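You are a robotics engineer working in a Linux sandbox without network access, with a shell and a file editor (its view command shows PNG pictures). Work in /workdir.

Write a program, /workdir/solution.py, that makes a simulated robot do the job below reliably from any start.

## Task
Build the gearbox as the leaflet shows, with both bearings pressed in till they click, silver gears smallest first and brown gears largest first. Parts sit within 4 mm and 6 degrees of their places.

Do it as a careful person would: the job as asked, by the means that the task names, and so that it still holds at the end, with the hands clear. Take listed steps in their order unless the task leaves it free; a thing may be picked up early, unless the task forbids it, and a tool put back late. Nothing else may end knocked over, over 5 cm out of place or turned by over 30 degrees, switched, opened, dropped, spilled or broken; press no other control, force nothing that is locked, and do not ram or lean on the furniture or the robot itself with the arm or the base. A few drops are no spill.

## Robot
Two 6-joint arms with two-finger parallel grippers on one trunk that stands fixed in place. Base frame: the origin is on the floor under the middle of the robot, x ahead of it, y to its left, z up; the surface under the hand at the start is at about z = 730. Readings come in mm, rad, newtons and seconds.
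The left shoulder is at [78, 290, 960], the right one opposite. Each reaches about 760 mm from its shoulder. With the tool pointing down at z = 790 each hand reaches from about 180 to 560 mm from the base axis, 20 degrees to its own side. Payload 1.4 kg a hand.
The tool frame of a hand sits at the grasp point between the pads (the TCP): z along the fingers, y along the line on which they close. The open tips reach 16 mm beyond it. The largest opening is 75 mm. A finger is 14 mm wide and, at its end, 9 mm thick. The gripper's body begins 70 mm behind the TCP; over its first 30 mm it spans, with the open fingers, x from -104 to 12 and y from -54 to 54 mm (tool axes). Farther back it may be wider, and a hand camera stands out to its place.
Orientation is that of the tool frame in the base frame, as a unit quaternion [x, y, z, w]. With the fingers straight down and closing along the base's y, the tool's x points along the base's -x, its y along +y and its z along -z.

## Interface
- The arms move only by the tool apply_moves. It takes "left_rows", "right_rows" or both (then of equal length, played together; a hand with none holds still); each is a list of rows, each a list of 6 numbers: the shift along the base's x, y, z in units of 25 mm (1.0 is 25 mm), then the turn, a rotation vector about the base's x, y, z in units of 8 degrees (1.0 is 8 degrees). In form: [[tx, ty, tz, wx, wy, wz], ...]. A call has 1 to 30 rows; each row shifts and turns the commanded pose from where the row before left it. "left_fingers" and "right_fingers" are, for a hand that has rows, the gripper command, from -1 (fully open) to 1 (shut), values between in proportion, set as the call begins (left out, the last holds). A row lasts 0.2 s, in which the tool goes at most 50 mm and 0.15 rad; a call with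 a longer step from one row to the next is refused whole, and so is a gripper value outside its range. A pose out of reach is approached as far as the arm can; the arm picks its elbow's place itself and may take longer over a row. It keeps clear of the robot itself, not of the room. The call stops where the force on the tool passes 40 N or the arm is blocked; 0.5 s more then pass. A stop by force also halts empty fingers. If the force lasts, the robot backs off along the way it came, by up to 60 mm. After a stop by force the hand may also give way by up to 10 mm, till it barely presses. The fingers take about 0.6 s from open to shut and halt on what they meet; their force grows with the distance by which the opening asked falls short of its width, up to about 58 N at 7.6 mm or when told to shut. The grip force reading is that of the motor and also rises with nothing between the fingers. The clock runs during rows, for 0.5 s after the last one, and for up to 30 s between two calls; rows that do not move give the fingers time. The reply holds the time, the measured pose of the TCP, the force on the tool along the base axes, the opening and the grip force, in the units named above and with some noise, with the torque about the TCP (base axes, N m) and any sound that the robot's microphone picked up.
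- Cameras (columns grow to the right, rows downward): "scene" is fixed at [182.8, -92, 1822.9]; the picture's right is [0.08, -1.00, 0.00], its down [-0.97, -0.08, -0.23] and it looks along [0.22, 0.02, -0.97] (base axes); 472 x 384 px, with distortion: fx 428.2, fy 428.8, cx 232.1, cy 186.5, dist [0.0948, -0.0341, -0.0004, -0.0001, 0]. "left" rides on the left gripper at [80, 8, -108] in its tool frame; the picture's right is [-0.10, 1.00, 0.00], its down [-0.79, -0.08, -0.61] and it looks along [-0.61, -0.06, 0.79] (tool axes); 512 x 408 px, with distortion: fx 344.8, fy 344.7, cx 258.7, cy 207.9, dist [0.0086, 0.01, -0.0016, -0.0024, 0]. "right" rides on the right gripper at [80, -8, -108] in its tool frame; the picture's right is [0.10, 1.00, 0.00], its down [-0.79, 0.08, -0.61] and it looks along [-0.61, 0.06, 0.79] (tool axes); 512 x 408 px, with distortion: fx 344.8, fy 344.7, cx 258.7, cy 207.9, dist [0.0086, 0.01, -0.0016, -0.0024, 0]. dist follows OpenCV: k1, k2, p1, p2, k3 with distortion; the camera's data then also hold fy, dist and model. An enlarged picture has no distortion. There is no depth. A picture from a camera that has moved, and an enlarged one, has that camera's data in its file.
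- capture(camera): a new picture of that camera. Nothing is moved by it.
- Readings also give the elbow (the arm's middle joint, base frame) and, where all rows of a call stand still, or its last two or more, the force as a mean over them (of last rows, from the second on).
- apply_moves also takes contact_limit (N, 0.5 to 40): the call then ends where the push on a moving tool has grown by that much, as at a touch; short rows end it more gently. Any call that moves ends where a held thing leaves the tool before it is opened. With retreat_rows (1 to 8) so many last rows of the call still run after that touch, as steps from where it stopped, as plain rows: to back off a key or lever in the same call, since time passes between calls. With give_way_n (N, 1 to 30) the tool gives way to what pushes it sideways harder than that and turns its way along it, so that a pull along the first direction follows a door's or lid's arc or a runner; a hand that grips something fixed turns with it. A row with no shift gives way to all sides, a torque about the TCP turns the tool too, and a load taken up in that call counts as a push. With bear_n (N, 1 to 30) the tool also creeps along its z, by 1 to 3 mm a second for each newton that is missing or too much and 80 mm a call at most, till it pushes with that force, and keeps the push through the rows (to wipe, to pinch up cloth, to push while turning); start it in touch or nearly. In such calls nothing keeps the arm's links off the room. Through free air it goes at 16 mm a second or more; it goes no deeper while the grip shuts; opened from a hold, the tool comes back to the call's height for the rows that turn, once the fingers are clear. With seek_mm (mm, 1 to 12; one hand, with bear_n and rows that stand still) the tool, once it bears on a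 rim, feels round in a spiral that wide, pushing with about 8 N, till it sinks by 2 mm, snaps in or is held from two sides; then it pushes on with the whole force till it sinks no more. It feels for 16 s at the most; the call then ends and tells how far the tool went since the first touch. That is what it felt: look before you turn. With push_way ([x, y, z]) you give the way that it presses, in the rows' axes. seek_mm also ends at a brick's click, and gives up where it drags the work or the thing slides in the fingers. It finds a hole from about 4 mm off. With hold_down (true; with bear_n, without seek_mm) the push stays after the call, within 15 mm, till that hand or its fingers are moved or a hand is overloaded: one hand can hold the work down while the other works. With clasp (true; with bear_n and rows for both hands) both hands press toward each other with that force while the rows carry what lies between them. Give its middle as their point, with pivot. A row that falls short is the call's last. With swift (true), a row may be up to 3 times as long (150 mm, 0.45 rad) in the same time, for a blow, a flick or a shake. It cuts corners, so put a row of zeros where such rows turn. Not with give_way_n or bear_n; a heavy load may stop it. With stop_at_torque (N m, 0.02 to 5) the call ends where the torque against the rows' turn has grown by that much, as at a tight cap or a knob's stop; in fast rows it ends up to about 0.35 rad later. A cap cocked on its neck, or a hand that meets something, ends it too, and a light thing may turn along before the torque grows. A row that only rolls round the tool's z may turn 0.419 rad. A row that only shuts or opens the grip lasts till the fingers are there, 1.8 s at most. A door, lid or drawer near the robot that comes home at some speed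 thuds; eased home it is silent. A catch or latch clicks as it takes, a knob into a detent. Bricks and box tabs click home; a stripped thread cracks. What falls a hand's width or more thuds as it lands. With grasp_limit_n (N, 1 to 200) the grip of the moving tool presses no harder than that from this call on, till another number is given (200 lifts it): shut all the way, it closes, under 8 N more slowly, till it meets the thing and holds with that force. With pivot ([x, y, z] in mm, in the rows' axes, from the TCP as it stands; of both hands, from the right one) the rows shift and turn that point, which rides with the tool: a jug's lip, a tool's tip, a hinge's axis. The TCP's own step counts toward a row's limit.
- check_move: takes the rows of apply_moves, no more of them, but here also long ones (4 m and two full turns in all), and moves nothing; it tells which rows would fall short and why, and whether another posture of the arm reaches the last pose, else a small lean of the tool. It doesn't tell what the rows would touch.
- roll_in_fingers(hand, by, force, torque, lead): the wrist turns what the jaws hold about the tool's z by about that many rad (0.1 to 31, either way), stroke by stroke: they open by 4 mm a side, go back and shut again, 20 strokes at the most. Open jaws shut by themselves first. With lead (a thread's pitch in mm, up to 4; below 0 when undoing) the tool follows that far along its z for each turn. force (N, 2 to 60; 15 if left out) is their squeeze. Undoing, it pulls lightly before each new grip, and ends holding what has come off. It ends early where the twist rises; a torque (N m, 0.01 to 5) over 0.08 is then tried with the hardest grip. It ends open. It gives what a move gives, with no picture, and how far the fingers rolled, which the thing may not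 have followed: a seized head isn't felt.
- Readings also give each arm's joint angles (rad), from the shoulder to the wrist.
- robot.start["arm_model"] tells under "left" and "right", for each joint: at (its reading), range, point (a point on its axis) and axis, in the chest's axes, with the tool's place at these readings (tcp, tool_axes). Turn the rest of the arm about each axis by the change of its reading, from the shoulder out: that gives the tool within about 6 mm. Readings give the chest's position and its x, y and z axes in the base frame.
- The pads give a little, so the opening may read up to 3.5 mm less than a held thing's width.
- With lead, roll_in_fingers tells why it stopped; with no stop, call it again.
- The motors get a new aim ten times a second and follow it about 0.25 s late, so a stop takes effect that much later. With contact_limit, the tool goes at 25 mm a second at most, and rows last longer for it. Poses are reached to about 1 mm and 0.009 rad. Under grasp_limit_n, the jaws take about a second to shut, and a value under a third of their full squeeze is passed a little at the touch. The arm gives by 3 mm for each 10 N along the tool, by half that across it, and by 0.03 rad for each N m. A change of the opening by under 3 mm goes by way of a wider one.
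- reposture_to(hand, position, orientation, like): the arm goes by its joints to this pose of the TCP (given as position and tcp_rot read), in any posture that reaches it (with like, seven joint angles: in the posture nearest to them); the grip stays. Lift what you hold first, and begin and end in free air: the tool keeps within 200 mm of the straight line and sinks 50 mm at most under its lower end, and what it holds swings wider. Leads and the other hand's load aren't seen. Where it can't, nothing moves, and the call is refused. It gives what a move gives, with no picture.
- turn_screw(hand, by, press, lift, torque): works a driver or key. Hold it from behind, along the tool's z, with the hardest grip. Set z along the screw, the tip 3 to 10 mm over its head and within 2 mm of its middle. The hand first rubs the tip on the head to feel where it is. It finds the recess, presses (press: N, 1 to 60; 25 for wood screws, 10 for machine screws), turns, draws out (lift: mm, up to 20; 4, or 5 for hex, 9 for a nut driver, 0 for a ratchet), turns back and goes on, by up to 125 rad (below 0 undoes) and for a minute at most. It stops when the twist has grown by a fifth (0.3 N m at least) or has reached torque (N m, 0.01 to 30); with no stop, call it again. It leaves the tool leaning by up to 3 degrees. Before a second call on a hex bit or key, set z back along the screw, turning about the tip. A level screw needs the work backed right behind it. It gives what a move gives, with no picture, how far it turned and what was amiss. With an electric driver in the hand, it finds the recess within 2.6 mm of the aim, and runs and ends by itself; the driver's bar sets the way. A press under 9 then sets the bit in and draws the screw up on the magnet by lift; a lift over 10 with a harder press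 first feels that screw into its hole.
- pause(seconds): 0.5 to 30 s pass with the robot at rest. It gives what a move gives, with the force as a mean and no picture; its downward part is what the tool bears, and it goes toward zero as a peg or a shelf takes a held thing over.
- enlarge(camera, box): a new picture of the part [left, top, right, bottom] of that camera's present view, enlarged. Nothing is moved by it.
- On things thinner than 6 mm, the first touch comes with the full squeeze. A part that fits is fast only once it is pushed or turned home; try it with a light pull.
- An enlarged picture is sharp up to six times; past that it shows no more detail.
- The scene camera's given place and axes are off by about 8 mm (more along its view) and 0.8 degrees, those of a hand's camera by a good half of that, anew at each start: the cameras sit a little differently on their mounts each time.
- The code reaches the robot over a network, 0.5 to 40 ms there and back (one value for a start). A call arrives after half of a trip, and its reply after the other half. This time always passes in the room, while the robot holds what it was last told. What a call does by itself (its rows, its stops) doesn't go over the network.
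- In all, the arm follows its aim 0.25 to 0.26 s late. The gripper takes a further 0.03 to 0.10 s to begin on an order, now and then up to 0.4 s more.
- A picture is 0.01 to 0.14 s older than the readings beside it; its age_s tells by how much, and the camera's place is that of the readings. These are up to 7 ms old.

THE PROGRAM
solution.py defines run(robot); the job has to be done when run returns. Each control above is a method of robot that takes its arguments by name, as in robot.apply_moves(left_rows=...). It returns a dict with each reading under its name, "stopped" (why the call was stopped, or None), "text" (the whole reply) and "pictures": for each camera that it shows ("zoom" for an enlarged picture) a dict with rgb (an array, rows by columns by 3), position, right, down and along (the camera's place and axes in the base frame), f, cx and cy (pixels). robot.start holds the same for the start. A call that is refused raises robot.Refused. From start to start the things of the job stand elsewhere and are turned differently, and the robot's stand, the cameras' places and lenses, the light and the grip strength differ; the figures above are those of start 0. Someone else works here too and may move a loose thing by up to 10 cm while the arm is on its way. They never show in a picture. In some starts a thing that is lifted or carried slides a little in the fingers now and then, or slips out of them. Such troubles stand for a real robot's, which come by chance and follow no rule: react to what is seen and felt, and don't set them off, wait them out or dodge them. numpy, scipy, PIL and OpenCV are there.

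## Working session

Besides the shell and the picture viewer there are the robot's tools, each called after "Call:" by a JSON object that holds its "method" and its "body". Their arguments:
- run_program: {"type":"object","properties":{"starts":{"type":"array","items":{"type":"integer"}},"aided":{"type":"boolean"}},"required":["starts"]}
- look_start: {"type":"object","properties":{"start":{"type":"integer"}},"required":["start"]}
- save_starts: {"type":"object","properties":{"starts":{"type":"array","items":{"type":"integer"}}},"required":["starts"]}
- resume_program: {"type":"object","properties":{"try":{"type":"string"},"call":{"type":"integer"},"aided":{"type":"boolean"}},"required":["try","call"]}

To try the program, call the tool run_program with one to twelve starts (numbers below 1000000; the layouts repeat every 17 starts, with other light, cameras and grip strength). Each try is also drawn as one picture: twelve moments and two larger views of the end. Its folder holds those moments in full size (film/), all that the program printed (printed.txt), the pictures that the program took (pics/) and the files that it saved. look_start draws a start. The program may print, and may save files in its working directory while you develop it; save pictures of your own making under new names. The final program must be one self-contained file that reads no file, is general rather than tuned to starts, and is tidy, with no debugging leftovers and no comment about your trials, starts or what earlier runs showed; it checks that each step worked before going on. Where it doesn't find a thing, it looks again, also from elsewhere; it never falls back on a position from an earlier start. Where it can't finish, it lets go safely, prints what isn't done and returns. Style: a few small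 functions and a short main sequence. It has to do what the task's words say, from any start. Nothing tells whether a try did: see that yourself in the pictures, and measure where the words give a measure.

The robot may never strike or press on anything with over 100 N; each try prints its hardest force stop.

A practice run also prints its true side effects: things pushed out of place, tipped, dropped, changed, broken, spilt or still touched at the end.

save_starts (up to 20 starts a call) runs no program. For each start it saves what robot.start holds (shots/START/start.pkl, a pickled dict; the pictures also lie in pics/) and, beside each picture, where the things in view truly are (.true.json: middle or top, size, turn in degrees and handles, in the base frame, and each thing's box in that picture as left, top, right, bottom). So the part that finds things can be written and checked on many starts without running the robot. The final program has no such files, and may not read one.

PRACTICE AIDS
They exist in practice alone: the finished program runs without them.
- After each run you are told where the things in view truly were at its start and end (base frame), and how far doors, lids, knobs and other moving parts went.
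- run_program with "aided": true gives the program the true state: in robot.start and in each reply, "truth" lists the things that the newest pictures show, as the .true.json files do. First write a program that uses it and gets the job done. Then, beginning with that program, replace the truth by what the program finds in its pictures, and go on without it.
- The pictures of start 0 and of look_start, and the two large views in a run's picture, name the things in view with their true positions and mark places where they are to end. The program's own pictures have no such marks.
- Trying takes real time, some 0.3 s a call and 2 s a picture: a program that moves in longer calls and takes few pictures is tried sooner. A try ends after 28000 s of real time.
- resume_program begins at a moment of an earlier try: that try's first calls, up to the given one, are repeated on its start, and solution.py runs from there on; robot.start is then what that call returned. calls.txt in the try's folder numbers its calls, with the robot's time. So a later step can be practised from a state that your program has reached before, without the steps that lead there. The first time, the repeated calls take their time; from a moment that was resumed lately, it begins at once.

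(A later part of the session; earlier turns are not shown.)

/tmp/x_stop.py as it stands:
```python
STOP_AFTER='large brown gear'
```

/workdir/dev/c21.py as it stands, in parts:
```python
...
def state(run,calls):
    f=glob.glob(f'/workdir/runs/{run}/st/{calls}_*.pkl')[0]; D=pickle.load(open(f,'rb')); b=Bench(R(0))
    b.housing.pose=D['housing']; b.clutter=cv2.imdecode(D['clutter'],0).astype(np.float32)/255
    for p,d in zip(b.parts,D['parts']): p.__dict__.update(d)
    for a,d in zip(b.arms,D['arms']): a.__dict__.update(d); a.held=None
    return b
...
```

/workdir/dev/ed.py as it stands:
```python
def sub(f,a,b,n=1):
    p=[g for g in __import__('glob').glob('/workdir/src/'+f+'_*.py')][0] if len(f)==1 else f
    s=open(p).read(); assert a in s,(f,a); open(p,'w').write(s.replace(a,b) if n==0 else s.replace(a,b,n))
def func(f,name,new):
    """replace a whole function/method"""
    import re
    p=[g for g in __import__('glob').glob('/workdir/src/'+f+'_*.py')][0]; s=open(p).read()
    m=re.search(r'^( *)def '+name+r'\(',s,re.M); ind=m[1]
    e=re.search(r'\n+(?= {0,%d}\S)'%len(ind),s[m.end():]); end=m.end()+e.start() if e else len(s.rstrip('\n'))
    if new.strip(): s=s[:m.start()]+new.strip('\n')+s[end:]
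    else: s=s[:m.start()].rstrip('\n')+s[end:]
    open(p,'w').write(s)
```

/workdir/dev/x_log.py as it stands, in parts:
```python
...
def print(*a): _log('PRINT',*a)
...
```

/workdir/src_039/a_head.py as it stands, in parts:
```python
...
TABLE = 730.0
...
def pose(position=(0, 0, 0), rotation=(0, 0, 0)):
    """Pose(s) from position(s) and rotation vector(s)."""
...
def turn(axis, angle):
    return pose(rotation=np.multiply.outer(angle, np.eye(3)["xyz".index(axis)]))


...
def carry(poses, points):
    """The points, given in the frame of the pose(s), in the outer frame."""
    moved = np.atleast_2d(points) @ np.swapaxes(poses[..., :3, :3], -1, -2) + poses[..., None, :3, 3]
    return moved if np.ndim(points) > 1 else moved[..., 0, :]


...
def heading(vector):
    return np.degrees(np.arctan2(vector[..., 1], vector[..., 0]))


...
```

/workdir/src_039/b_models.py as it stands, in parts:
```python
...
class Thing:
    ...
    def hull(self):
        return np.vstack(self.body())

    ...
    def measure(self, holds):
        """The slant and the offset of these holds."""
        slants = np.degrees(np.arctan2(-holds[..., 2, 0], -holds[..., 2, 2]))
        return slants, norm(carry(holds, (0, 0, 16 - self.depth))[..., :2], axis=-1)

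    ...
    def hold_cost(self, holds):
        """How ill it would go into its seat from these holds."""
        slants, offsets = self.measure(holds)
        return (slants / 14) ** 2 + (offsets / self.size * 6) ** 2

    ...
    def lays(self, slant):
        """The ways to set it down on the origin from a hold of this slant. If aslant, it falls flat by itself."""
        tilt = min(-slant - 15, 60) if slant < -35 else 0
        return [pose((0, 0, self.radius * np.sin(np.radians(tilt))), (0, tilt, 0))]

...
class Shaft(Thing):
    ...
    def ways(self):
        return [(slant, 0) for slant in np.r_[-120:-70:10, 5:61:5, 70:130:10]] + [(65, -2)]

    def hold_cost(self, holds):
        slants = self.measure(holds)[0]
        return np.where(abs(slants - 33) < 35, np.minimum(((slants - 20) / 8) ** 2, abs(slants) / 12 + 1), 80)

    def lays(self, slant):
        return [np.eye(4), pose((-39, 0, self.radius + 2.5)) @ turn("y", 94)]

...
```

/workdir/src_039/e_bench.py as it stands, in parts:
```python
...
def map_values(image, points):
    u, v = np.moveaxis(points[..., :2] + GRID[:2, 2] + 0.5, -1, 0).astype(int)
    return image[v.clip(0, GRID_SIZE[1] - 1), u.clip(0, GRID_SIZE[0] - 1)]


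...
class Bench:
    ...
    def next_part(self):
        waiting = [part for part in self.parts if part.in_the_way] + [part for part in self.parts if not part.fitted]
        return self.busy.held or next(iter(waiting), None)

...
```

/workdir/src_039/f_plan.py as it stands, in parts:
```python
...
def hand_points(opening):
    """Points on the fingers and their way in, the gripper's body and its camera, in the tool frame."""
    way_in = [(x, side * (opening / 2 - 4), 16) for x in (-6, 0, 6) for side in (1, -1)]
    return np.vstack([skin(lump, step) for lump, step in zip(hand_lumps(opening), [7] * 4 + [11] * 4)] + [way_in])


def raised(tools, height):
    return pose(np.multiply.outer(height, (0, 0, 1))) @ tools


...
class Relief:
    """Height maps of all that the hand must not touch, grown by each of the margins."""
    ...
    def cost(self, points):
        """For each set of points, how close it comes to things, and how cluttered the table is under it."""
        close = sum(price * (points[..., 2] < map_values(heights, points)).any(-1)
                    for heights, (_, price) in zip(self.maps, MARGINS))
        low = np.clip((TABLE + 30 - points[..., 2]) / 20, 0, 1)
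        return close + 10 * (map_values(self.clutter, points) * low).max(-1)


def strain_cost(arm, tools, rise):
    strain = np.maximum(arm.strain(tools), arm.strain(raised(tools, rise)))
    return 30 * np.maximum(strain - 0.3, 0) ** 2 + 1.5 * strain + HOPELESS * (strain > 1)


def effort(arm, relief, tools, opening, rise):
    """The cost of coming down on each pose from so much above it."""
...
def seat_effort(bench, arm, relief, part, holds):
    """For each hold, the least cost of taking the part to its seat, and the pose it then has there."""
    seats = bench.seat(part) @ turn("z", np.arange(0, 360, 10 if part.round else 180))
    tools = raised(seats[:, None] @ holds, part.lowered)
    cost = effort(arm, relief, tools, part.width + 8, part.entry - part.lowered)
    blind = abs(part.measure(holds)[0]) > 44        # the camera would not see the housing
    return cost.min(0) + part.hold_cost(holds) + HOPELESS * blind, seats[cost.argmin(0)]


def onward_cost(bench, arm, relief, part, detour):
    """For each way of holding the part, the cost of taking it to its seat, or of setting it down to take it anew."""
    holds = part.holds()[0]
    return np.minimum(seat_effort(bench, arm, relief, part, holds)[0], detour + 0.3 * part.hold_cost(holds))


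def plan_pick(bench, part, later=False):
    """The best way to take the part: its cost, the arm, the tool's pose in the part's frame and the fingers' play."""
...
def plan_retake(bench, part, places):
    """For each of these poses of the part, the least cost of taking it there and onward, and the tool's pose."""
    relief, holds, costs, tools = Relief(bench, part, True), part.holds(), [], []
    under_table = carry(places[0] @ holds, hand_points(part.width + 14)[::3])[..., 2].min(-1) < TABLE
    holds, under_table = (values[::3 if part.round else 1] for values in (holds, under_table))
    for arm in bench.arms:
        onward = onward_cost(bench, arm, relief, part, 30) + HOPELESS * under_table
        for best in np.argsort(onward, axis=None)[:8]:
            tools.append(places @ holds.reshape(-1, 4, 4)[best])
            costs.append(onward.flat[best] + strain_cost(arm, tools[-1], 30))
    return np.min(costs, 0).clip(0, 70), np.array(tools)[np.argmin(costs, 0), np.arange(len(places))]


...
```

```bash
cd /workdir/dev; cat > c42.py <<'E'
from c21 import *
run,calls=sys.argv[1].split(':'); b=state(run,calls); part=p=b.next_part(); bench=b
c,arm,hold,play=plan_pick(b,p); arm.held,arm.grip=p,inv(hold); laid=p.lays(0)[1]
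relief = Relief(bench, part)
room = cv2.distanceTransform(((bench.clutter < 0.3) & (relief.maps[0] <= TABLE)).astype(np.uint8), cv2.DIST_L2, 5)
_, fields, sizes, _ = cv2.connectedComponentsWithStats((room > 8).astype(np.uint8))
room *= (sizes[:, -1] > 20000)[fields]
spots = bench.housing.pose[:3, 3] + [(x, y, 0) for x in range(-80, 240, 16) for y in range(-320, 340, 16)]
spots = spots[np.argsort(-map_values(room, spots))[:300]]
places = (pose(spots)[:, None] @ turn("z", np.arange(0, 360, 20)) @ laid).reshape(-1, 4, 4)
grips, hand = turn("z", np.arange(0, 360, 5)) @ inv(arm.grip), hand_points(part.width + 14)
c0, again = plan_retake(bench, part, places)
cs=[np.maximum(28 - (map_values(room, points) + (points[..., 2] - TABLE - 25).clip(0)).min(1), 0) ** 2 / 25 for points in (carry(places, part.hull[::3]), carry(again, hand[::9]))]
tools = places @ (grips[(laid @ grips)[:, 2, 2].argmin()] if part.round else grips[0])
drop = max(TABLE - carry(tools[0], hand)[:, 2].min() - 2, 0); tools = raised(tools, drop + 3)
st=strain_cost(arm, tools, 30); tot=c0+cs[0]+cs[1]+st
print('drop',drop)
for sel in (c0<50,c0>=50):
  idx=np.where(sel)[0]; idx=idx[np.argsort(tot[idx])[:6]]
  for i in idx:
    print(places[i,:3,3].round(),'top %.0f'%heading(places[i,:3,2]),'retake %.1f room %.1f %.1f strain %.1f'%(c0[i],cs[0][i],cs[1][i],st[i]),'effort',effort(arm, relief, tools[i:i+1], part.width + 14, 30),'later',Relief(bench, part, True).cost(carry(again[i:i+1], hand)),'rank',(tot<tot[i]).sum())
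im=cv2.applyColorMap((room*5).clip(0,255).astype(np.uint8),cv2.COLORMAP_JET); im[room==0]=0
cv2.imwrite('t.png',cv2.flip(cv2.transpose(im[250:1150,100:800]),-1))
E
python3 c42.py 039_start65:372;  python3 c42.py 039_start62:357
```

```text
drop 0
[272. 231. 741.] top 100 retake 32.2 room 0.6 31.4 strain 0.1 effort [681.94] later [534.5] rank 5
[288. 231. 741.] top 100 retake 31.9 room 1.1 31.4 strain 0.0 effort [681.95] later [534.5] rank 6
[288. 307. 741.] top -100 retake 31.9 room 1.5 31.4 strain 0.0 effort [0.09] later [6.81] rank 7
[258. 231. 741.] top 80 retake 31.9 room 0.6 31.4 strain 1.2 effort [683.07] later [533.14] rank 8
[242. 231. 741.] top 80 retake 31.9 room 0.6 31.4 strain 1.4 effort [683.29] later [534.5] rank 9
[272. 307. 741.] top -100 retake 33.3 room 1.0 31.4 strain 0.0 effort [0.03] later [6.91] rank 10
[285. 303. 741.] top -120 retake 54.0 room 0.2 1.0 strain 0.2 effort [0.71] later [524.54] rank 0
[301. 303. 741.] top -120 retake 54.0 room 1.6 3.9 strain 0.0 effort [0.58] later [524.58] rank 1
[285. 235. 741.] top 120 retake 54.0 room 0.6 6.6 strain 0.3 effort [525.87] later [0.04] rank 2
[269. 303. 741.] top -120 retake 54.0 room 0.2 4.9 strain 2.6 effort [3.14] later [524.58] rank 3
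[311. 294. 741.] top -140 retake 54.0 room 0.4 9.0 strain 0.4 effort [1.01] later [524.58] rank 4
[311. 244. 741.] top 140 retake 54.0 room 3.9 8.5 strain 0.2 effort [1.79] later [0.08] rank 12
drop 0
[561. 238. 743.] top -100 retake 32.5 room 2.8 31.4 strain 0.0 effort [525.45] later [6.33] rank 7
[558. 234. 743.] top -120 retake 32.5 room 3.7 31.4 strain 0.2 effort [526.98] later [8.85] rank 9
[574. 234. 743.] top -120 retake 32.7 room 2.2 31.4 strain 1.5 effort [528.56] later [5.31] rank 10
[547. 162. 743.] top 80 retake 35.1 room 2.2 31.4 strain 0.0 effort [0.] later [530.14] rank 13
[577. 238. 743.] top -100 retake 37.2 room 0.5 31.4 strain 0.7 effort [526.12] later [6.57] rank 14
[561. 162. 743.] top 100 retake 32.3 room 6.6 31.4 strain 0.8 effort [0.86] later [533.24] rank 17
[545. 184. 743.] top 180 retake 54.0 room 0.0 9.7 strain 0.4 effort [0.87] later [0.5] rank 0
[543. 171. 743.] top 160 retake 54.0 room 3.0 7.8 strain 0.4 effort [1.25] later [0.5] rank 1
[561. 184. 743.] top 180 retake 54.0 room 0.0 8.3 strain 3.6 effort [4.11] later [0.5] rank 2
[584. 225. 743.] top -140 retake 54.0 room 0.0 1.5 strain 10.4 effort [535.88] later [0.5] rank 3
[547. 238. 743.] top -80 retake 54.0 room 8.1 0.9 strain 3.3 effort [528.77] later [524.54] rank 4
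[529. 184. 743.] top 180 retake 54.0 room 0.0 12.4 strain 0.0 effort [0.5] later [0.5] rank 5
```

```bash
cd /workdir/dev; cp t.png a.png; python3 c42.py 039_start65:372 >/dev/null; cp t.png b.png; python3 c42.py 039_start63:366 >/dev/null; python3 -c "
import cv2,numpy as np
cv2.imwrite('t.png',cv2.resize(np.hstack([cv2.imread(f) for f in ('a.png','b.png','t.png')]),None,fx=.6,fy=.6))"; ls ../runs/039_start65 ../runs/039_start65/film | head -40
```

```text
../runs/039_start65:
calls.txt
clutter.png
film.png
log.txt
printed.txt
solution.py
st
vls: cannot access '../runs/039_start65/film': No such file or directory
```

View /workdir/dev/t.png

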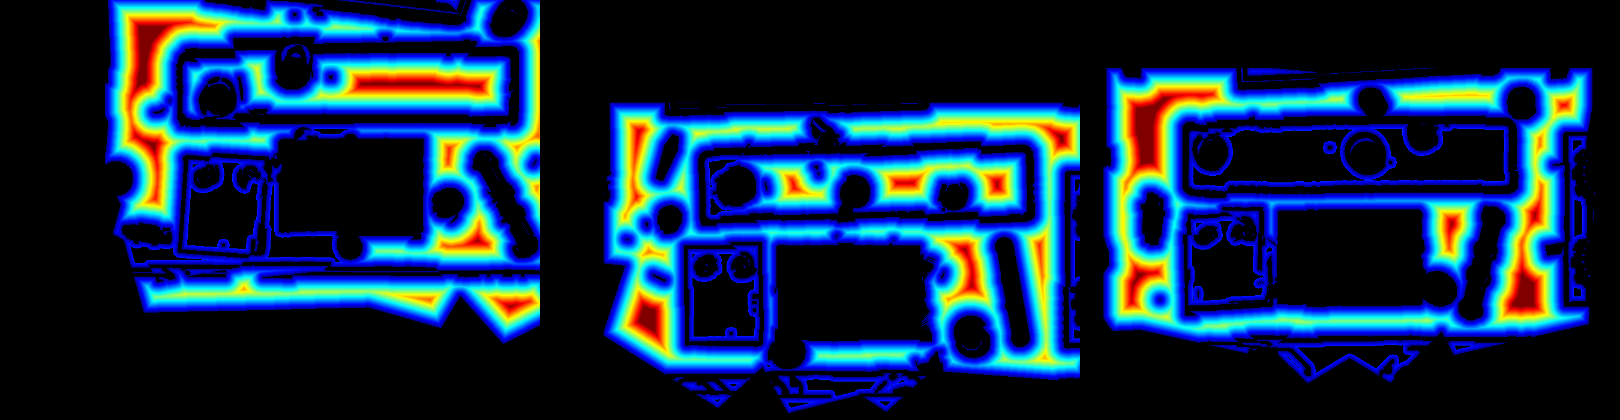

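```bash
cd /workdir/dev; cat > e1.py <<'E'
import sys; sys.path.insert(0,'/workdir/dev')
from ed import *
sub('b','''np.r_[-120:-70:10, 5:61:5, 70:130:10]] + [(65, -2)]''','''np.r_[-120:-70:10, -55, -51, 5:61:5, 70:130:10]] + [(65, -2)]''')
sub('b','np.where(abs(slants - 33) < 35,','np.where(abs(slants - 4) < 64,')
sub('b','pose((-39, 0, self.radius + 2.5))','pose((-39, 0, self.radius + 4.7))')
sub('f','blind = abs(part.measure(holds)[0]) > 44  ','blind = part.measure(holds)[0] > 44  ')
sub('f','detour + 0.3 * part.hold_cost(holds))','detour * (1 + part.hold_cost(holds) / 50))')
sub('f','np.min(costs, 0).clip(0, 70)','np.min(costs, 0).clip(0, 90)')
E
python3 e1.py; python3 c21.py 039_start65:372 039_start65:276 039_start65:312 039_start62:357 039_start63:366 039_start63:286 039_start56:256
```

```text
039_start65 silver shaft
  at [540. 236. 735.] tilt 94 cost 21 left slant -51 pitch 43 head -20 strain 0.00 onward 18 (1.5s)
039_start65 silver shaft
  at [418. -60. 745.] tilt 85 cost 46 right slant 100 pitch 17 head -2 strain 0.00 onward 2155 (1.2s)
   spot [1509, 23] strain 0.77 (5.2s)
  at [ 393. -243.  740.] tilt 94 cost 13 right slant -51 pitch 43 head 80 strain 0.40 onward 8 (1.1s)
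039_start65 silver shaft
  at [490.  28. 743.] tilt 94 cost 30 left slant -51 pitch 44 head -72 strain 0.36 onward 18 (1.4s)
039_start62 brown shaft
  at [407. 203. 740.] tilt 94 cost 43 left slant -100 pitch 14 head -97 strain 0.00 onward 671 (1.7s)
   spot [2263, 45] strain 0.00 (4.9s)
  at [490. 184. 742.] tilt 94 cost 34 left slant -55 pitch 39 head -0 strain 0.00 onward 523 (1.4s)
   spot [37, 37] strain 0.69 (4.9s)
  at [570.  72. 769.] tilt 0 cost 8 left slant 30 pitch 30 head -45 strain 0.00 onward 7 (0.9s)
039_start63 silver shaft
  at [428. 320. 743.] tilt 80 cost 21 left slant -51 pitch 32 head -11 strain 0.00 onward 11 (1.2s)
039_start63 silver shaft
  at [302. 177. 744.] tilt 94 cost 24 left slant -51 pitch 44 head -93 strain 0.34 onward 11 (1.4s)
039_start56 silver shaft
  at [460.  33. 745.] tilt 101 cost 44 right slant 110 pitch 22 head -7 strain 0.00 onward 2686 (1.1s)
   spot [2277, 25] strain 0.24 (4.9s)
  at [ 512. -223.  740.] tilt 94 cost 15 right slant -51 pitch 43 head 100 strain 0.62 onward 8 (1.0s)
```

```bash
cd /workdir/dev; cat mk.py; echo "STOP_AFTER='brown shaft'" > x_stop.py; python3 mk.py x_log.py x_stop.py; tail -3 ../solution.py
```

```text
import glob,sys
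src=''.join(open(f).read() for f in sorted(glob.glob('/workdir/src/[a-y]_*.py')))
for f in sys.argv[1:]: src+='\n\n'+open(f).read()
open('/workdir/solution.py','w').write(src.rstrip('\n')+'\n'); compile(src,'s','exec'); print(src.count('\n'),'lines')
1722 lines


STOP_AFTER='brown shaft'
```

Call:
{"method": "run_program", "body": {"starts": [62,63,65,56,61,45]}}

```text
start 62: the program ran to its end; ended at 835 s after 496 calls; force stops 0; side effects: none; picture: runs/040_start62/film.png
truly, at the start (base frame, mm): silver gear shaft middle [471.0, 53.0, 777.0], turned -177.0 degrees; small silver gear middle [377.0, -103.0, 736.0], turned -129.0 degrees; medium silver gear middle [446.0, -264.0, 736.0], turned 12.0 degrees; large silver gear middle [625.0, 104.0, 740.0], turned 18.0 degrees; brown gear shaft middle [397.0, 229.0, 742.0], turned 13.0 degrees; large brown gear middle [666.0, -8.0, 740.0], turned 22.0 degrees; medium brown gear middle [490.0, 278.0, 736.0], turned -83.0 degrees; small brown gear middle [757.0, -366.0, 736.0], turned 42.0 degrees; shaft bridge middle [451.0, -364.0, 736.0], turned 29.0 degrees; small red-sealed bearing middle [548.0, -31.0, 742.0], turned -102.0 degrees; large red-sealed bearing middle [629.0, 209.0, 736.0], turned 34.0 degrees; yellow bump stop middle [440.0, 380.0, 741.0], turned -90.0 degrees; spring collar middle [440.0, 610.0, 739.0], turned -90.0 degrees; shaft block middle [444.0, 102.0, 742.0], turned -94.0 degrees; black spring cap middle [540.0, 360.0, 739.0], turned -90.0 degrees; red shock spring middle [610.0, 600.0, 787.0], turned -90.0 degrees
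truly, at the end (base frame, mm): silver gear shaft middle [475.0, -83.0, 782.0], turned 174.0 degrees; small silver gear middle [377.0, -103.0, 736.0], turned -129.0 degrees; medium silver gear middle [446.0, -264.0, 736.0], turned 12.0 degrees; large silver gear middle [625.0, 104.0, 740.0], turned 18.0 degrees; brown gear shaft middle [475.0, -126.0, 782.0], turned -162.0 degrees; large brown gear middle [666.0, -8.0, 740.0], turned 22.0 degrees; medium brown gear middle [490.0, 278.0, 736.0], turned -83.0 degrees; small brown gear middle [757.0, -366.0, 736.0], turned 42.0 degrees; shaft bridge middle [451.0, -364.0, 736.0], turned 29.0 degrees; small red-sealed bearing middle [475.0, -83.0, 760.0], turned -66.0 degrees; large red-sealed bearing middle [475.0, -127.0, 758.0], turned -111.0 degrees; yellow bump stop middle [440.0, 380.0, 741.0], turned -90.0 degrees; spring collar middle [440.0, 610.0, 739.0], turned -90.0 degrees; cork clutch disc middle [468.0, -535.0, 744.0], turned -90.0 degrees; black spring cap middle [540.0, 360.0, 739.0], turned -90.0 degrees
fitted 4 loose False

start 63: the program ran to its end; ended at 562 s after 313 calls; force stops 0; side effects: none; picture: runs/040_start63/film.png
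truly, at the start (base frame, mm): silver gear shaft middle [313.0, 171.0, 748.0], turned -3.0 degrees; small silver gear middle [631.0, -44.0, 736.0], turned -93.0 degrees; medium silver gear middle [632.0, -290.0, 736.0], turned -178.0 degrees; large silver gear middle [324.0, -149.0, 736.0], turned 152.0 degrees; brown gear shaft middle [389.0, -117.0, 777.0], turned -6.0 degrees; large brown gear middle [543.0, -34.0, 740.0], turned -175.0 degrees; medium brown gear middle [555.0, 221.0, 740.0], turned 128.0 degrees; small brown gear middle [575.0, -127.0, 740.0], turned 92.0 degrees; shaft bridge middle [365.0, -221.0, 736.0], turned -14.0 degrees; small red-sealed bearing middle [584.0, 313.0, 734.0], turned 3.0 degrees; large red-sealed bearing middle [433.0, 312.0, 736.0], turned -56.0 degrees; yellow bump stop middle [340.0, 480.0, 741.0], turned -90.0 degrees; cork clutch disc middle [368.0, -435.0, 744.0], turned -90.0 degrees; cork clutch disc middle [368.0, -579.0, 744.0], turned -76.0 degrees; black spring cap middle [440.0, 460.0, 739.0], turned -90.0 degrees; ribbed drain board middle [440.0, -507.0, 736.0], turned -90.0 degrees
truly, at the end (base frame, mm): silver gear shaft middle [375.0, 17.0, 782.0], turned 2.0 degrees; small silver gear middle [631.0, -44.0, 736.0], turned -93.0 degrees; medium silver gear middle [632.0, -290.0, 736.0], turned -178.0 degrees; large silver gear middle [324.0, -149.0, 736.0], turned 152.0 degrees; brown gear shaft middle [375.0, -27.0, 782.0], turned 11.0 degrees; large brown gear middle [543.0, -34.0, 740.0], turned -175.0 degrees; medium brown gear middle [555.0, 221.0, 740.0], turned 128.0 degrees; small brown gear middle [575.0, -127.0, 740.0], turned 92.0 degrees; shaft bridge middle [365.0, -221.0, 736.0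], turned -14.0 degrees; small red-sealed bearing middle [375.0, 17.0, 760.0], turned -105.0 degrees; large red-sealed bearing middle [375.0, -27.0, 758.0], turned -12.0 degrees; yellow bump stop middle [340.0, 480.0, 741.0], turned -90.0 degrees; cork clutch disc middle [368.0, -435.0, 744.0], turned -90.0 degrees; cork clutch disc middle [368.0, -579.0, 744.0], turned -76.0 degrees; black spring cap middle [440.0, 460.0, 739.0], turned -90.0 degrees; ribbed drain board middle [440.0, -507.0, 736.0], turned -90.0 degrees
fitted 4 loose False

start 65: the program ran to its end; ended at 808 s after 464 calls; force stops 0; side effects: none; picture: runs/040_start65/film.png
truly, at the start (base frame, mm): silver gear shaft middle [430.0, -49.0, 747.0], turned -111.0 degrees; small silver gear middle [451.0, 245.0, 736.0], turned -95.0 degrees; medium silver gear middle [490.0, -226.0, 740.0], turned 37.0 degrees; large silver gear middle [257.0, -256.0, 736.0], turned -40.0 degrees; brown gear shaft middle [577.0, -16.0, 769.0], turned -147.0 degrees; large brown gear middle [499.0, 132.0, 740.0], turned -71.0 degrees; medium brown gear middle [226.0, 48.0, 736.0], turned -160.0 degrees; small brown gear middle [490.0, -65.0, 740.0], turned 154.0 degrees; shaft bridge middle [285.0, -189.0, 736.0], turned 177.0 degrees; small red-sealed bearing middle [413.0, -108.0, 738.0], turned -180.0 degrees; large red-sealed bearing middle [442.0, 307.0, 736.0], turned -88.0 degrees; shaft block middle [325.0, 153.0, 742.0], turned -90.0 degrees; long gear tray middle [509.0, -81.0, 735.0], turned -88.0 degrees; cork clutch disc middle [318.0, -485.0, 744.0], turned -90.0 degrees; yellow bump stop middle [290.0, 430.0, 741.0], turned -90.0 degrees; black spring cap middle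 [390.0, 410.0, 739.0], turned -90.0 degrees
truly, at the end (base frame, mm): silver gear shaft middle [325.0, -33.0, 782.0], turned -76.0 degrees; small silver gear middle [451.0, 245.0, 736.0], turned -95.0 degrees; medium silver gear middle [490.0, -226.0, 740.0], turned 37.0 degrees; large silver gear middle [257.0, -256.0, 736.0], turned -40.0 degrees; brown gear shaft middle [325.0, -77.0, 782.0], turned -94.0 degrees; large brown gear middle [499.0, 132.0, 740.0], turned -71.0 degrees; medium brown gear middle [226.0, 48.0, 736.0], turned -160.0 degrees; small brown gear middle [490.0, -65.0, 740.0], turned 154.0 degrees; shaft bridge middle [330.0, -323.0, 736.0], turned -150.0 degrees; small red-sealed bearing middle [325.0, -33.0, 760.0], turned 148.0 degrees; large red-sealed bearing middle [325.0, -76.0, 758.0], turned 46.0 degrees; yellow bump stop middle [290.0, 430.0, 741.0], turned -90.0 degrees; cork clutch disc middle [318.0, -485.0, 744.0], turned -90.0 degrees; black spring cap middle [390.0, 410.0, 739.0], turned -90.0 degrees; cork clutch disc middle [318.0, -629.0, 744.0], turned -76.0 degrees; ribbed drain board middle [390.0, -557.0, 736.0], turned -90.0 degrees
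fitted 4 loose False

start 56: the program ran to its end; ended at 772 s after 441 calls; force stops 0; side effects: none; picture: runs/040_start56/film.png
truly, at the start (base frame, mm): silver gear shaft middle [450.0, 55.0, 746.0], turned 74.0 degrees; small silver gear middle [250.0, 279.0, 736.0], turned 58.0 degrees; medium silver gear middle [301.0, -304.0, 736.0], turned 152.0 degrees; large silver gear middle [510.0, -290.0, 740.0], turned 103.0 degrees; brown gear shaft middle [311.0, -167.0, 777.0], turned -44.0 degrees; large brown gear middle [495.0, 92.0, 740.0], turned 114.0 degrees; medium brown gear middle [465.0, 172.0, 740.0], turned 60.0 degrees; small brown gear middle [487.0, -47.0, 740.0], turned 12.0 degrees; shaft bridge middle [231.0, -162.0, 736.0], turned 93.0 degrees; small red-sealed bearing middle [225.0, 203.0, 734.0], turned 145.0 degrees; large red-sealed bearing middle [226.0, 32.0, 736.0], turned -75.0 degrees; yellow bump stop middle [290.0, 430.0, 741.0], turned -90.0 degrees; black spring cap middle [390.0, 410.0, 739.0], turned -90.0 degrees; long gear tray middle [498.0, -71.0, 735.0], turned -89.0 degrees; spring collar middle [290.0, 660.0, 739.0], turned -90.0 degrees; red shock spring middle [460.0, 650.0, 787.0], turned -90.0 degrees
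truly, at the end (base frame, mm): silver gear shaft middle [325.0, -33.0, 782.0], turned -73.0 degrees; small silver gear middle [250.0, 279.0, 736.0], turned 58.0 degrees; medium silver gear middle [301.0, -304.0, 736.0], turned 152.0 degrees; large silver gear middle [512.0, -278.0, 740.0], turned 103.0 degrees; brown gear shaft middle [325.0, -77.0, 782.0], turned -13.0 degrees; large brown gear middle [498.0, 104.0, 740.0], turned 114.0 degrees; medium brown gear middle [467.0, 184.0, 740.0], turned 60.0 degrees; small brown gear middle [489.0, -35.0, 740.0], turned 12.0 degrees; shaft bridge middle [231.0, -162.0, 736.0], turned 93.0 degrees; small red-sealed bearing middle [325.0, -33.0, 760.0], turned 140.0 degrees; large red-sealed bearing middle [325.0, -77.0, 758.0], turned -109.0 degrees; yellow bump stop middle [290.0, 430.0, 741.0], turned -90.0 degrees; cork clutch disc middle [318.0, -485.0, 744.0], turned -90.0 degrees; black spring cap middle [390.0, 410.0, 739.0], turned -90.0 degrees; spring collar middle [290.0, 660.0, 739.0], turned -90.0 degrees; cork clutch disc middle [318.0, -629.0, 744.0], turned -76.0 degrees
fitted 4 loose False

start 61: the program ran to its end; ended at 635 s after 354 calls; force stops 0; side effects: none; picture: runs/040_start61/film.png
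truly, at the start (base frame, mm): silver gear shaft middle [588.0, -51.0, 769.0], turned -160.0 degrees; small silver gear middle [361.0, 247.0, 736.0], turned 50.0 degrees; medium silver gear middle [375.0, -395.0, 736.0], turned -141.0 degrees; large silver gear middle [496.0, -194.0, 740.0], turned -9.0 degrees; brown gear shaft middle [441.0, -100.0, 746.0], turned -134.0 degrees; large brown gear middle [525.0, 26.0, 740.0], turned 151.0 degrees; medium brown gear middle [503.0, -111.0, 740.0], turned 153.0 degrees; small brown gear middle [416.0, -41.0, 740.0], turned 19.0 degrees; shaft bridge middle [263.0, -281.0, 736.0], turned -55.0 degrees; small red-sealed bearing middle [601.0, 203.0, 734.0], turned -93.0 degrees; large red-sealed bearing middle [277.0, 120.0, 744.0], turned 142.0 degrees; yellow bump stop middle [290.0, 380.0, 741.0], turned -90.0 degrees; black spring cap middle [390.0, 360.0, 739.0], turned -90.0 degrees; red shock spring middle [460.0, 600.0, 787.0], turned -90.0 degrees; spring collar middle [290.0, 610.0, 739.0], turned -90.0 degrees; long gear tray middle [520.0, -108.0, 735.0], turned -94.0 degrees
truly, at the end (base frame, mm): silver gear shaft middle [325.0, -84.0, 782.0], turned -95.0 degrees; small silver gear middle [361.0, 247.0, 736.0], turned 50.0 degrees; medium silver gear middle [375.0, -395.0, 736.0], turned -141.0 degrees; large silver gear middle [496.0, -194.0, 740.0], turned -9.0 degrees; brown gear shaft middle [325.0, -126.0, 782.0], turned -98.0 degrees; large brown gear middle [525.0, 26.0, 740.0], turned 151.0 degrees; medium brown gear middle [503.0, -110.0, 740.0], turned 152.0 degrees; small brown gear middle [416.0, -41.0, 740.0], turned 19.0 degrees; shaft bridge middle [263.0, -281.0, 736.0], turned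 -55.0 degrees; small red-sealed bearing middle [325.0, -83.0, 760.0], turned 160.0 degrees; large red-sealed bearing middle [325.0, -126.0, 758.0], turned -116.0 degrees; yellow bump stop middle [290.0, 380.0, 741.0], turned -90.0 degrees; cork clutch disc middle [318.0, -535.0, 744.0], turned -90.0 degrees; spring collar middle [290.0, 610.0, 739.0], turned -90.0 degrees; black spring cap middle [390.0, 360.0, 739.0], turned -90.0 degrees; red shock spring middle [460.0, 600.0, 787.0], turned -90.0 degrees
fitted 4 loose False

start 45: the program ran to its end; ended at 872 s after 476 calls; force stops 0; side effects: none; picture: runs/040_start45/film.png
truly, at the start (base frame, mm): silver gear shaft middle [471.0, 53.0, 777.0], turned -177.0 degrees; small silver gear middle [377.0, -103.0, 736.0], turned -129.0 degrees; medium silver gear middle [446.0, -264.0, 736.0], turned 12.0 degrees; large silver gear middle [625.0, 104.0, 740.0], turned 18.0 degrees; brown gear shaft middle [397.0, 229.0, 742.0], turned 13.0 degrees; large brown gear middle [666.0, -8.0, 740.0], turned 22.0 degrees; medium brown gear middle [490.0, 278.0, 736.0], turned -83.0 degrees; small brown gear middle [757.0, -366.0, 736.0], turned 42.0 degrees; shaft bridge middle [451.0, -364.0, 736.0], turned 29.0 degrees; small red-sealed bearing middle [548.0, -31.0, 742.0], turned -102.0 degrees; large red-sealed bearing middle [629.0, 209.0, 736.0], turned 34.0 degrees; shaft block middle [444.0, 102.0, 742.0], turned -94.0 degrees; yellow bump stop middle [440.0, 380.0, 741.0], turned -90.0 degrees; black spring cap middle [540.0, 360.0, 739.0], turned -90.0 degrees
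truly, at the end (base frame, mm): silver gear shaft middle [475.0, -83.0, 782.0], turned 180.0 degrees; small silver gear middle [377.0, -103.0, 736.0], turned -129.0 degrees; medium silver gear middle [446.0, -264.0, 736.0], turned 12.0 degrees; large silver gear middle [625.0, 104.0, 740.0], turned 18.0 degrees; brown gear shaft middle [475.0, -126.0, 782.0], turned -155.0 degrees; large brown gear middle [666.0, -8.0, 740.0], turned 22.0 degrees; medium brown gear middle [490.0, 278.0, 736.0], turned -83.0 degrees; small brown gear middle [757.0, -366.0, 736.0], turned 42.0 degrees; shaft bridge middle [451.0, -364.0, 736.0], turned 29.0 degrees; small red-sealed bearing middle [475.0, -83.0, 760.0], turned -59.0 degrees; large red-sealed bearing middle [475.0, -127.0, 758.0], turned 44.0 degrees; yellow bump stop middle [440.0, 380.0, 741.0], turned -90.0 degrees; cork clutch disc middle [468.0, -535.0, 744.0], turned -90.0 degrees; black spring cap middle [540.0, 360.0, 739.0], turned -90.0 degrees
fitted 4 loose False
```

```bash
cd /workdir/dev; cat > sh.sh <<'E'
#!/bin/bash
# the shaft story of each start of a run
for d in /workdir/runs/$1*; do echo "== $(basename $d)"; grep -E "set_down|hold .*shaft|PRINT|plan .*shaft|MISFIT.*shaft|seek" $d/log.txt | awk '/plan/{p=$0; next} {if(p)print p; p=""; print}' | awk '/shaft/{s=1} s' | grep -v "dev stop" | sed -e 's/  */ /g' -e 's/skew 0 //' -e 's/rows.*seek_mm/seek/' | cut -c1-130 | tail -${2:-14}; done
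E
chmod +x sh.sh; ./sh.sh 040 16
```

```text
== 040_start45
 611.9 plan silver shaft cost 2.5 left slant 25 off 0 pitch 25 head -35 play 14 at [471.9 26.8 776.2]
 637.5 hold silver shaft [-0.7 0. 12. ] slant 24.7 side 0.1 w 15.0
 648.4 hold silver shaft [-0.7 0. 12. ] slant 24.7 side 0.1 w 15.0
 665.2 MISFIT silver shaft True [ 0.8 -0.5 -0.7] 0.8
 671.8 plan brown shaft cost 38.5 left slant -100 off 0 pitch 6 head -98 play 14 at [386.7 207.9 740.7]
 700.8 hold brown shaft [-0.3 0. 10.4] slant -99.6 side 0.6 w 19.8
 700.8 == set_down left calls 386
 739.9 plan brown shaft cost 24.8 left slant -51 off 0 pitch 43 head -2 play 14 at [478.4 190.5 737.2]
 765.7 hold brown shaft [ 0.5 -0. 10.5] slant -50.6 side -0.0 w 19.4
 765.7 == set_down left calls 420
 806.1 plan brown shaft cost 8.5 left slant 40 off 0 pitch 39 head -10 play 14 at [447.1 215.3 767.1]
 830.8 hold brown shaft [-0.7 -0.1 11.1] slant 40.5 side 0.3 w 19.4
 845.6 hold brown shaft [-0.7 -0.1 11.1] slant 41.0 side 0.2 w 19.4
 862.5 MISFIT brown shaft True [ 1.1 -0.7 -1.5] 1.5
== 040_start56
 361.0 PRINT Trying again: lost sight of the housing.
 367.4 == set_down right calls 219
 465.2 r seek': 6} -> [ 338.9 -102.4 778. ] F [1.4 4.2 8.1] w 38.4 s0.00 the right tool went since the first touch: [0.5, -1.4, 0.
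 501.4 plan silver shaft cost 44.5 right slant 100 off 0 pitch 33 head -5 play 14 at [461.6 32.1 748.1]
 532.0 PRINT Trying again: the fingers did not get down round the silver shaft.
 552.3 plan silver shaft cost 56.2 left slant 120 off 0 pitch 17 head 0 play 7 at [463.2 43.3 742. ]
 588.7 hold silver shaft [ 0.5 -0.1 13.1] slant 122.2 side -0.2 w 15.1
 588.7 == set_down left calls 343
 638.2 plan silver shaft cost 25.9 right slant -51 off 0 pitch 44 head 92 skew -8 play 12 at [ 309.3 -253.4 740.4]
 671.6 hold silver shaft [-0.2 0.3 11.4] slant -50.4 side -0.3 w 15.3
 688.9 hold silver shaft [-0.7 0.2 11.7] slant -51.0 side -0.2 w 15.3
 701.9 MISFIT silver shaft True [-0.1 0.5 2.4] 3.8
 710.0 plan brown shaft cost 4.1 right slant 25 off 0 pitch 26 head 64 play 14 at [ 323. -190.7 777.1]
 736.5 hold brown shaft [-1. 0.3 12.8] slant 24.9 side -0.5 w 19.2
 746.8 hold brown shaft [-1. 0.3 12.8] slant 24.9 side -0.5 w 19.2
 764.1 MISFIT brown shaft True [-0.2 1. -1.6] 0.6
== 040_start61
 227.9 l seek': 6} -> [ 312.6 -102.9 782.4] F [4.7 0.5 7.4] w 26.3 s0.00 the left tool went since the first touch: [-1.8, -1.8, 1.
 259.4 l seek': 9} -> [ 315.1 -104.5 779.3] F [4. 2.1 9.6] w 26.3 s0.00 the left tool went since the first touch: [-1.0, -1.2, 0.1
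 290.7 l seek': 9} -> [ 318.6 -103.7 778.1] F [ 1.7 3.6 11.2] w 26.8 s0.00 the left tool went since the first touch: [0.1, -1.0, 0
 397.4 r seek': 6} -> [ 320.3 -149.4 776.3] F [0. 1.1 9.6] w 38.6 s0.00 the right tool went since the first touch: [-0.2, -0.4, -0
 426.8 plan silver shaft cost 3.5 right slant 30 off 0 pitch 30 head 27 play 14 at [585.7 -78.1 768.3]
 455.7 hold silver shaft [ 0.8 0.4 11.5] slant 31.0 side -0.7 w 15.1
 469.8 hold silver shaft [ 1.2 0.3 11. ] slant 30.8 side -0.8 w 15.1
 483.2 MISFIT silver shaft True [-0.3 0.1 0. ] 0.1
 490.5 plan brown shaft cost 27.6 right slant 65 off 2 pitch 20 head 6 play 14 at [ 434.6 -123.6 750.3]
 519.4 hold brown shaft [-1.4 0.3 15.3] slant 63.2 side -0.4 w 19.1
 519.4 == set_down right calls 300
 561.9 plan brown shaft cost 2.1 right slant 25 off 0 pitch 25 head -4 play 14 at [ 514.8 -303.4 773.2]
 586.8 hold brown shaft [ 0.7 0.3 11.9] slant 25.3 side -0.4 w 19.1
 598.9 hold brown shaft [ 0.9 0.3 11.6] slant 25.1 side -0.4 w 19.1
 623.0 r seek': 6} -> [ 321. -152.4 800.7] F [-5.2 -1.3 6.5] w 19.1 s0.00 the right tool went since the first touch: [1.9, 1.1, 0.
 628.6 MISFIT brown shaft True [-0.4 0.2 0.1] 0.4
== 040_start62
 565.5 plan silver shaft cost 2.5 left slant 25 off 0 pitch 25 head -30 play 14 at [487.3 22.9 775.9]
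 590.0 PRINT Trying again: the silver shaft is not where it should be.
 593.0 plan silver shaft cost 41.0 right slant -90 off 0 pitch 41 head 91 play 14 at [467.7 -94.2 778.5]
 607.2 PRINT Trying again: the silver shaft is not where it should be.
 636.5 plan silver shaft cost 2.5 left slant 25 off 0 pitch 25 head -30 play 14 at [489.3 21.6 775.6]
 658.5 hold silver shaft [-0.5 -0.5 11.1] slant 25.2 side 0.4 w 15.3
 668.8 hold silver shaft [-0.9 -0.5 11.3] slant 25.0 side 0.4 w 15.3
 682.1 MISFIT silver shaft True [-0. 0.1 0.5] 0.1
 689.1 plan brown shaft cost 39.0 left slant -100 off 0 pitch 7 head -99 play 14 at [401.4 203.7 739.5]
 718.4 hold brown shaft [-0.8 -0.5 10.8] slant -99.6 side -0.6 w 19.3
 718.4 == set_down left calls 436
 759.8 plan brown shaft cost 25.5 left slant -51 off 0 pitch 42 head 2 play 14 at [460.9 184.8 738.7]
 785.8 hold brown shaft [ 1.1 -0.6 12.6] slant -50.6 side -0.5 w 19.7
 804.4 hold brown shaft [ 1. -0.5 12.5] slant -50.9 side -0.6 w 19.7
 822.5 MISFIT brown shaft True [-1. 0.2 1.2] 0.2
== 040_start63
 141.4 plan brown shaft cost 4.1 left slant 25 off 0 pitch 25 head -68 play 14 at [ 386.8 -112.2 779.8]
 225.1 l seek': 6} -> [366.9 21.3 778.7] F [ 5.1 -0.1 8. ] w 26.4 s0.00 the left tool went since the first touch: [-1.3, -0.6, 1.2
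 318.5 l seek': 6} -> [368.6 -22.4 775.1] F [ 3.4 2.6 11.5] w 38.8 s0.00 the left tool went since the first touch: [0.6, 0.0, -3.4
 348.4 plan silver shaft cost 22.7 left slant -51 off 0 pitch 44 head -92 play 14 at [311. 176.2 746.1]
 382.4 hold silver shaft [ 0.8 -0.1 12. ] slant -48.9 side 0.7 w 15.1
 395.5 hold silver shaft [-0.3 -1.4 15.4] slant -47.6 side 2.6 w 15.1
 424.2 l seek': 6} -> [360.8 20.2 810.2] F [ 3.3 -1.8 4.9] w 15.1 s0.71 the left tool went since the first touch: [-2.5, 9.3, -8.6
 426.2 hold silver shaft [ 1.2 -0.9 11.4] slant -54.4 side 1.9 w 15.1
 464.8 l seek': 9} -> [360. 23.1 801.9] F [-0.6 0.3 4.8] w 15.1 s0.69 STOP it sank and bears again, or is h the left tool went sin
 481.6 MISFIT silver shaft True [0.4 0.1 1.3] 0.9
 495.3 MISFIT silver shaft True [ 0.6 -0.4 -0.4] 1.0
 499.3 plan brown shaft cost 3.2 right slant 15 off 0 pitch 15 head -54 play 14 at [ 387.2 -113. 774.4]
 530.8 hold brown shaft [0.9 0.1 9.9] slant 14.6 side 0.1 w 19.4
 541.8 hold brown shaft [ 0.6 0.1 10.2] slant 14.6 side 0.0 w 19.4
 555.5 MISFIT brown shaft True [-0. -0.2 -0.5] 0.2
== 040_start65
 535.2 plan silver shaft cost 12.8 right slant -51 off 0 pitch 43 head 102 play 14 at [ 511.8 -156.7 742.6]
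 568.8 hold silver shaft [ 0.9 0.5 11.7] slant -50.0 side -0.8 w 15.5
 586.2 hold silver shaft [ 0.7 1.9 10.9] slant -51.3 side -3.7 w 15.5
 616.8 r seek': 6} -> [318.5 -55.7 814.2] F [-3.2 0.2 8.7] w 15.5 s0.61 the right tool went since the first touch: [0.8, -4.0, -0.
 618.0 hold silver shaft [ 0.1 0.7 12.4] slant -50.8 side -1.2 w 15.5
 646.6 r seek': 9} -> [307.3 -52.7 810.8] F [-4.3 0.9 7.9] w 15.5 s0.58 the right tool went since the first touch: [-12.0, -1.2, -
 647.9 hold silver shaft [ 0.1 0.7 12.4] slant -50.8 side -1.2 w 15.5
 665.8 MISFIT silver shaft False [ 2.1 -4.4 10.4] 4.1
 678.4 plan silver shaft cost 1.1 left slant 20 off 0 pitch 20 head -67 play 14 at [313.8 -43.2 782.2]
 705.2 hold silver shaft [-0.2 -0.1 13.7] slant 20.6 side 0.1 w 15.1
 716.6 hold silver shaft [-0.2 -0.1 13.7] slant 20.6 side 0.1 w 15.1
 729.3 MISFIT silver shaft True [0.2 0.3 0.2] 0.2
 751.2 plan brown shaft cost 3.5 right slant 30 off 0 pitch 31 head 30 play 14 at [568.7 -28.5 770.6]
 774.4 hold brown shaft [ 0.9 0.4 12.1] slant 30.5 side -0.8 w 19.5
 789.3 hold brown shaft [ 1.1 0.3 11.9] slant 30.3 side -0.6 w 19.5
 799.7 MISFIT brown shaft True [ 0.1 -0.6 0.2] 0.0
```

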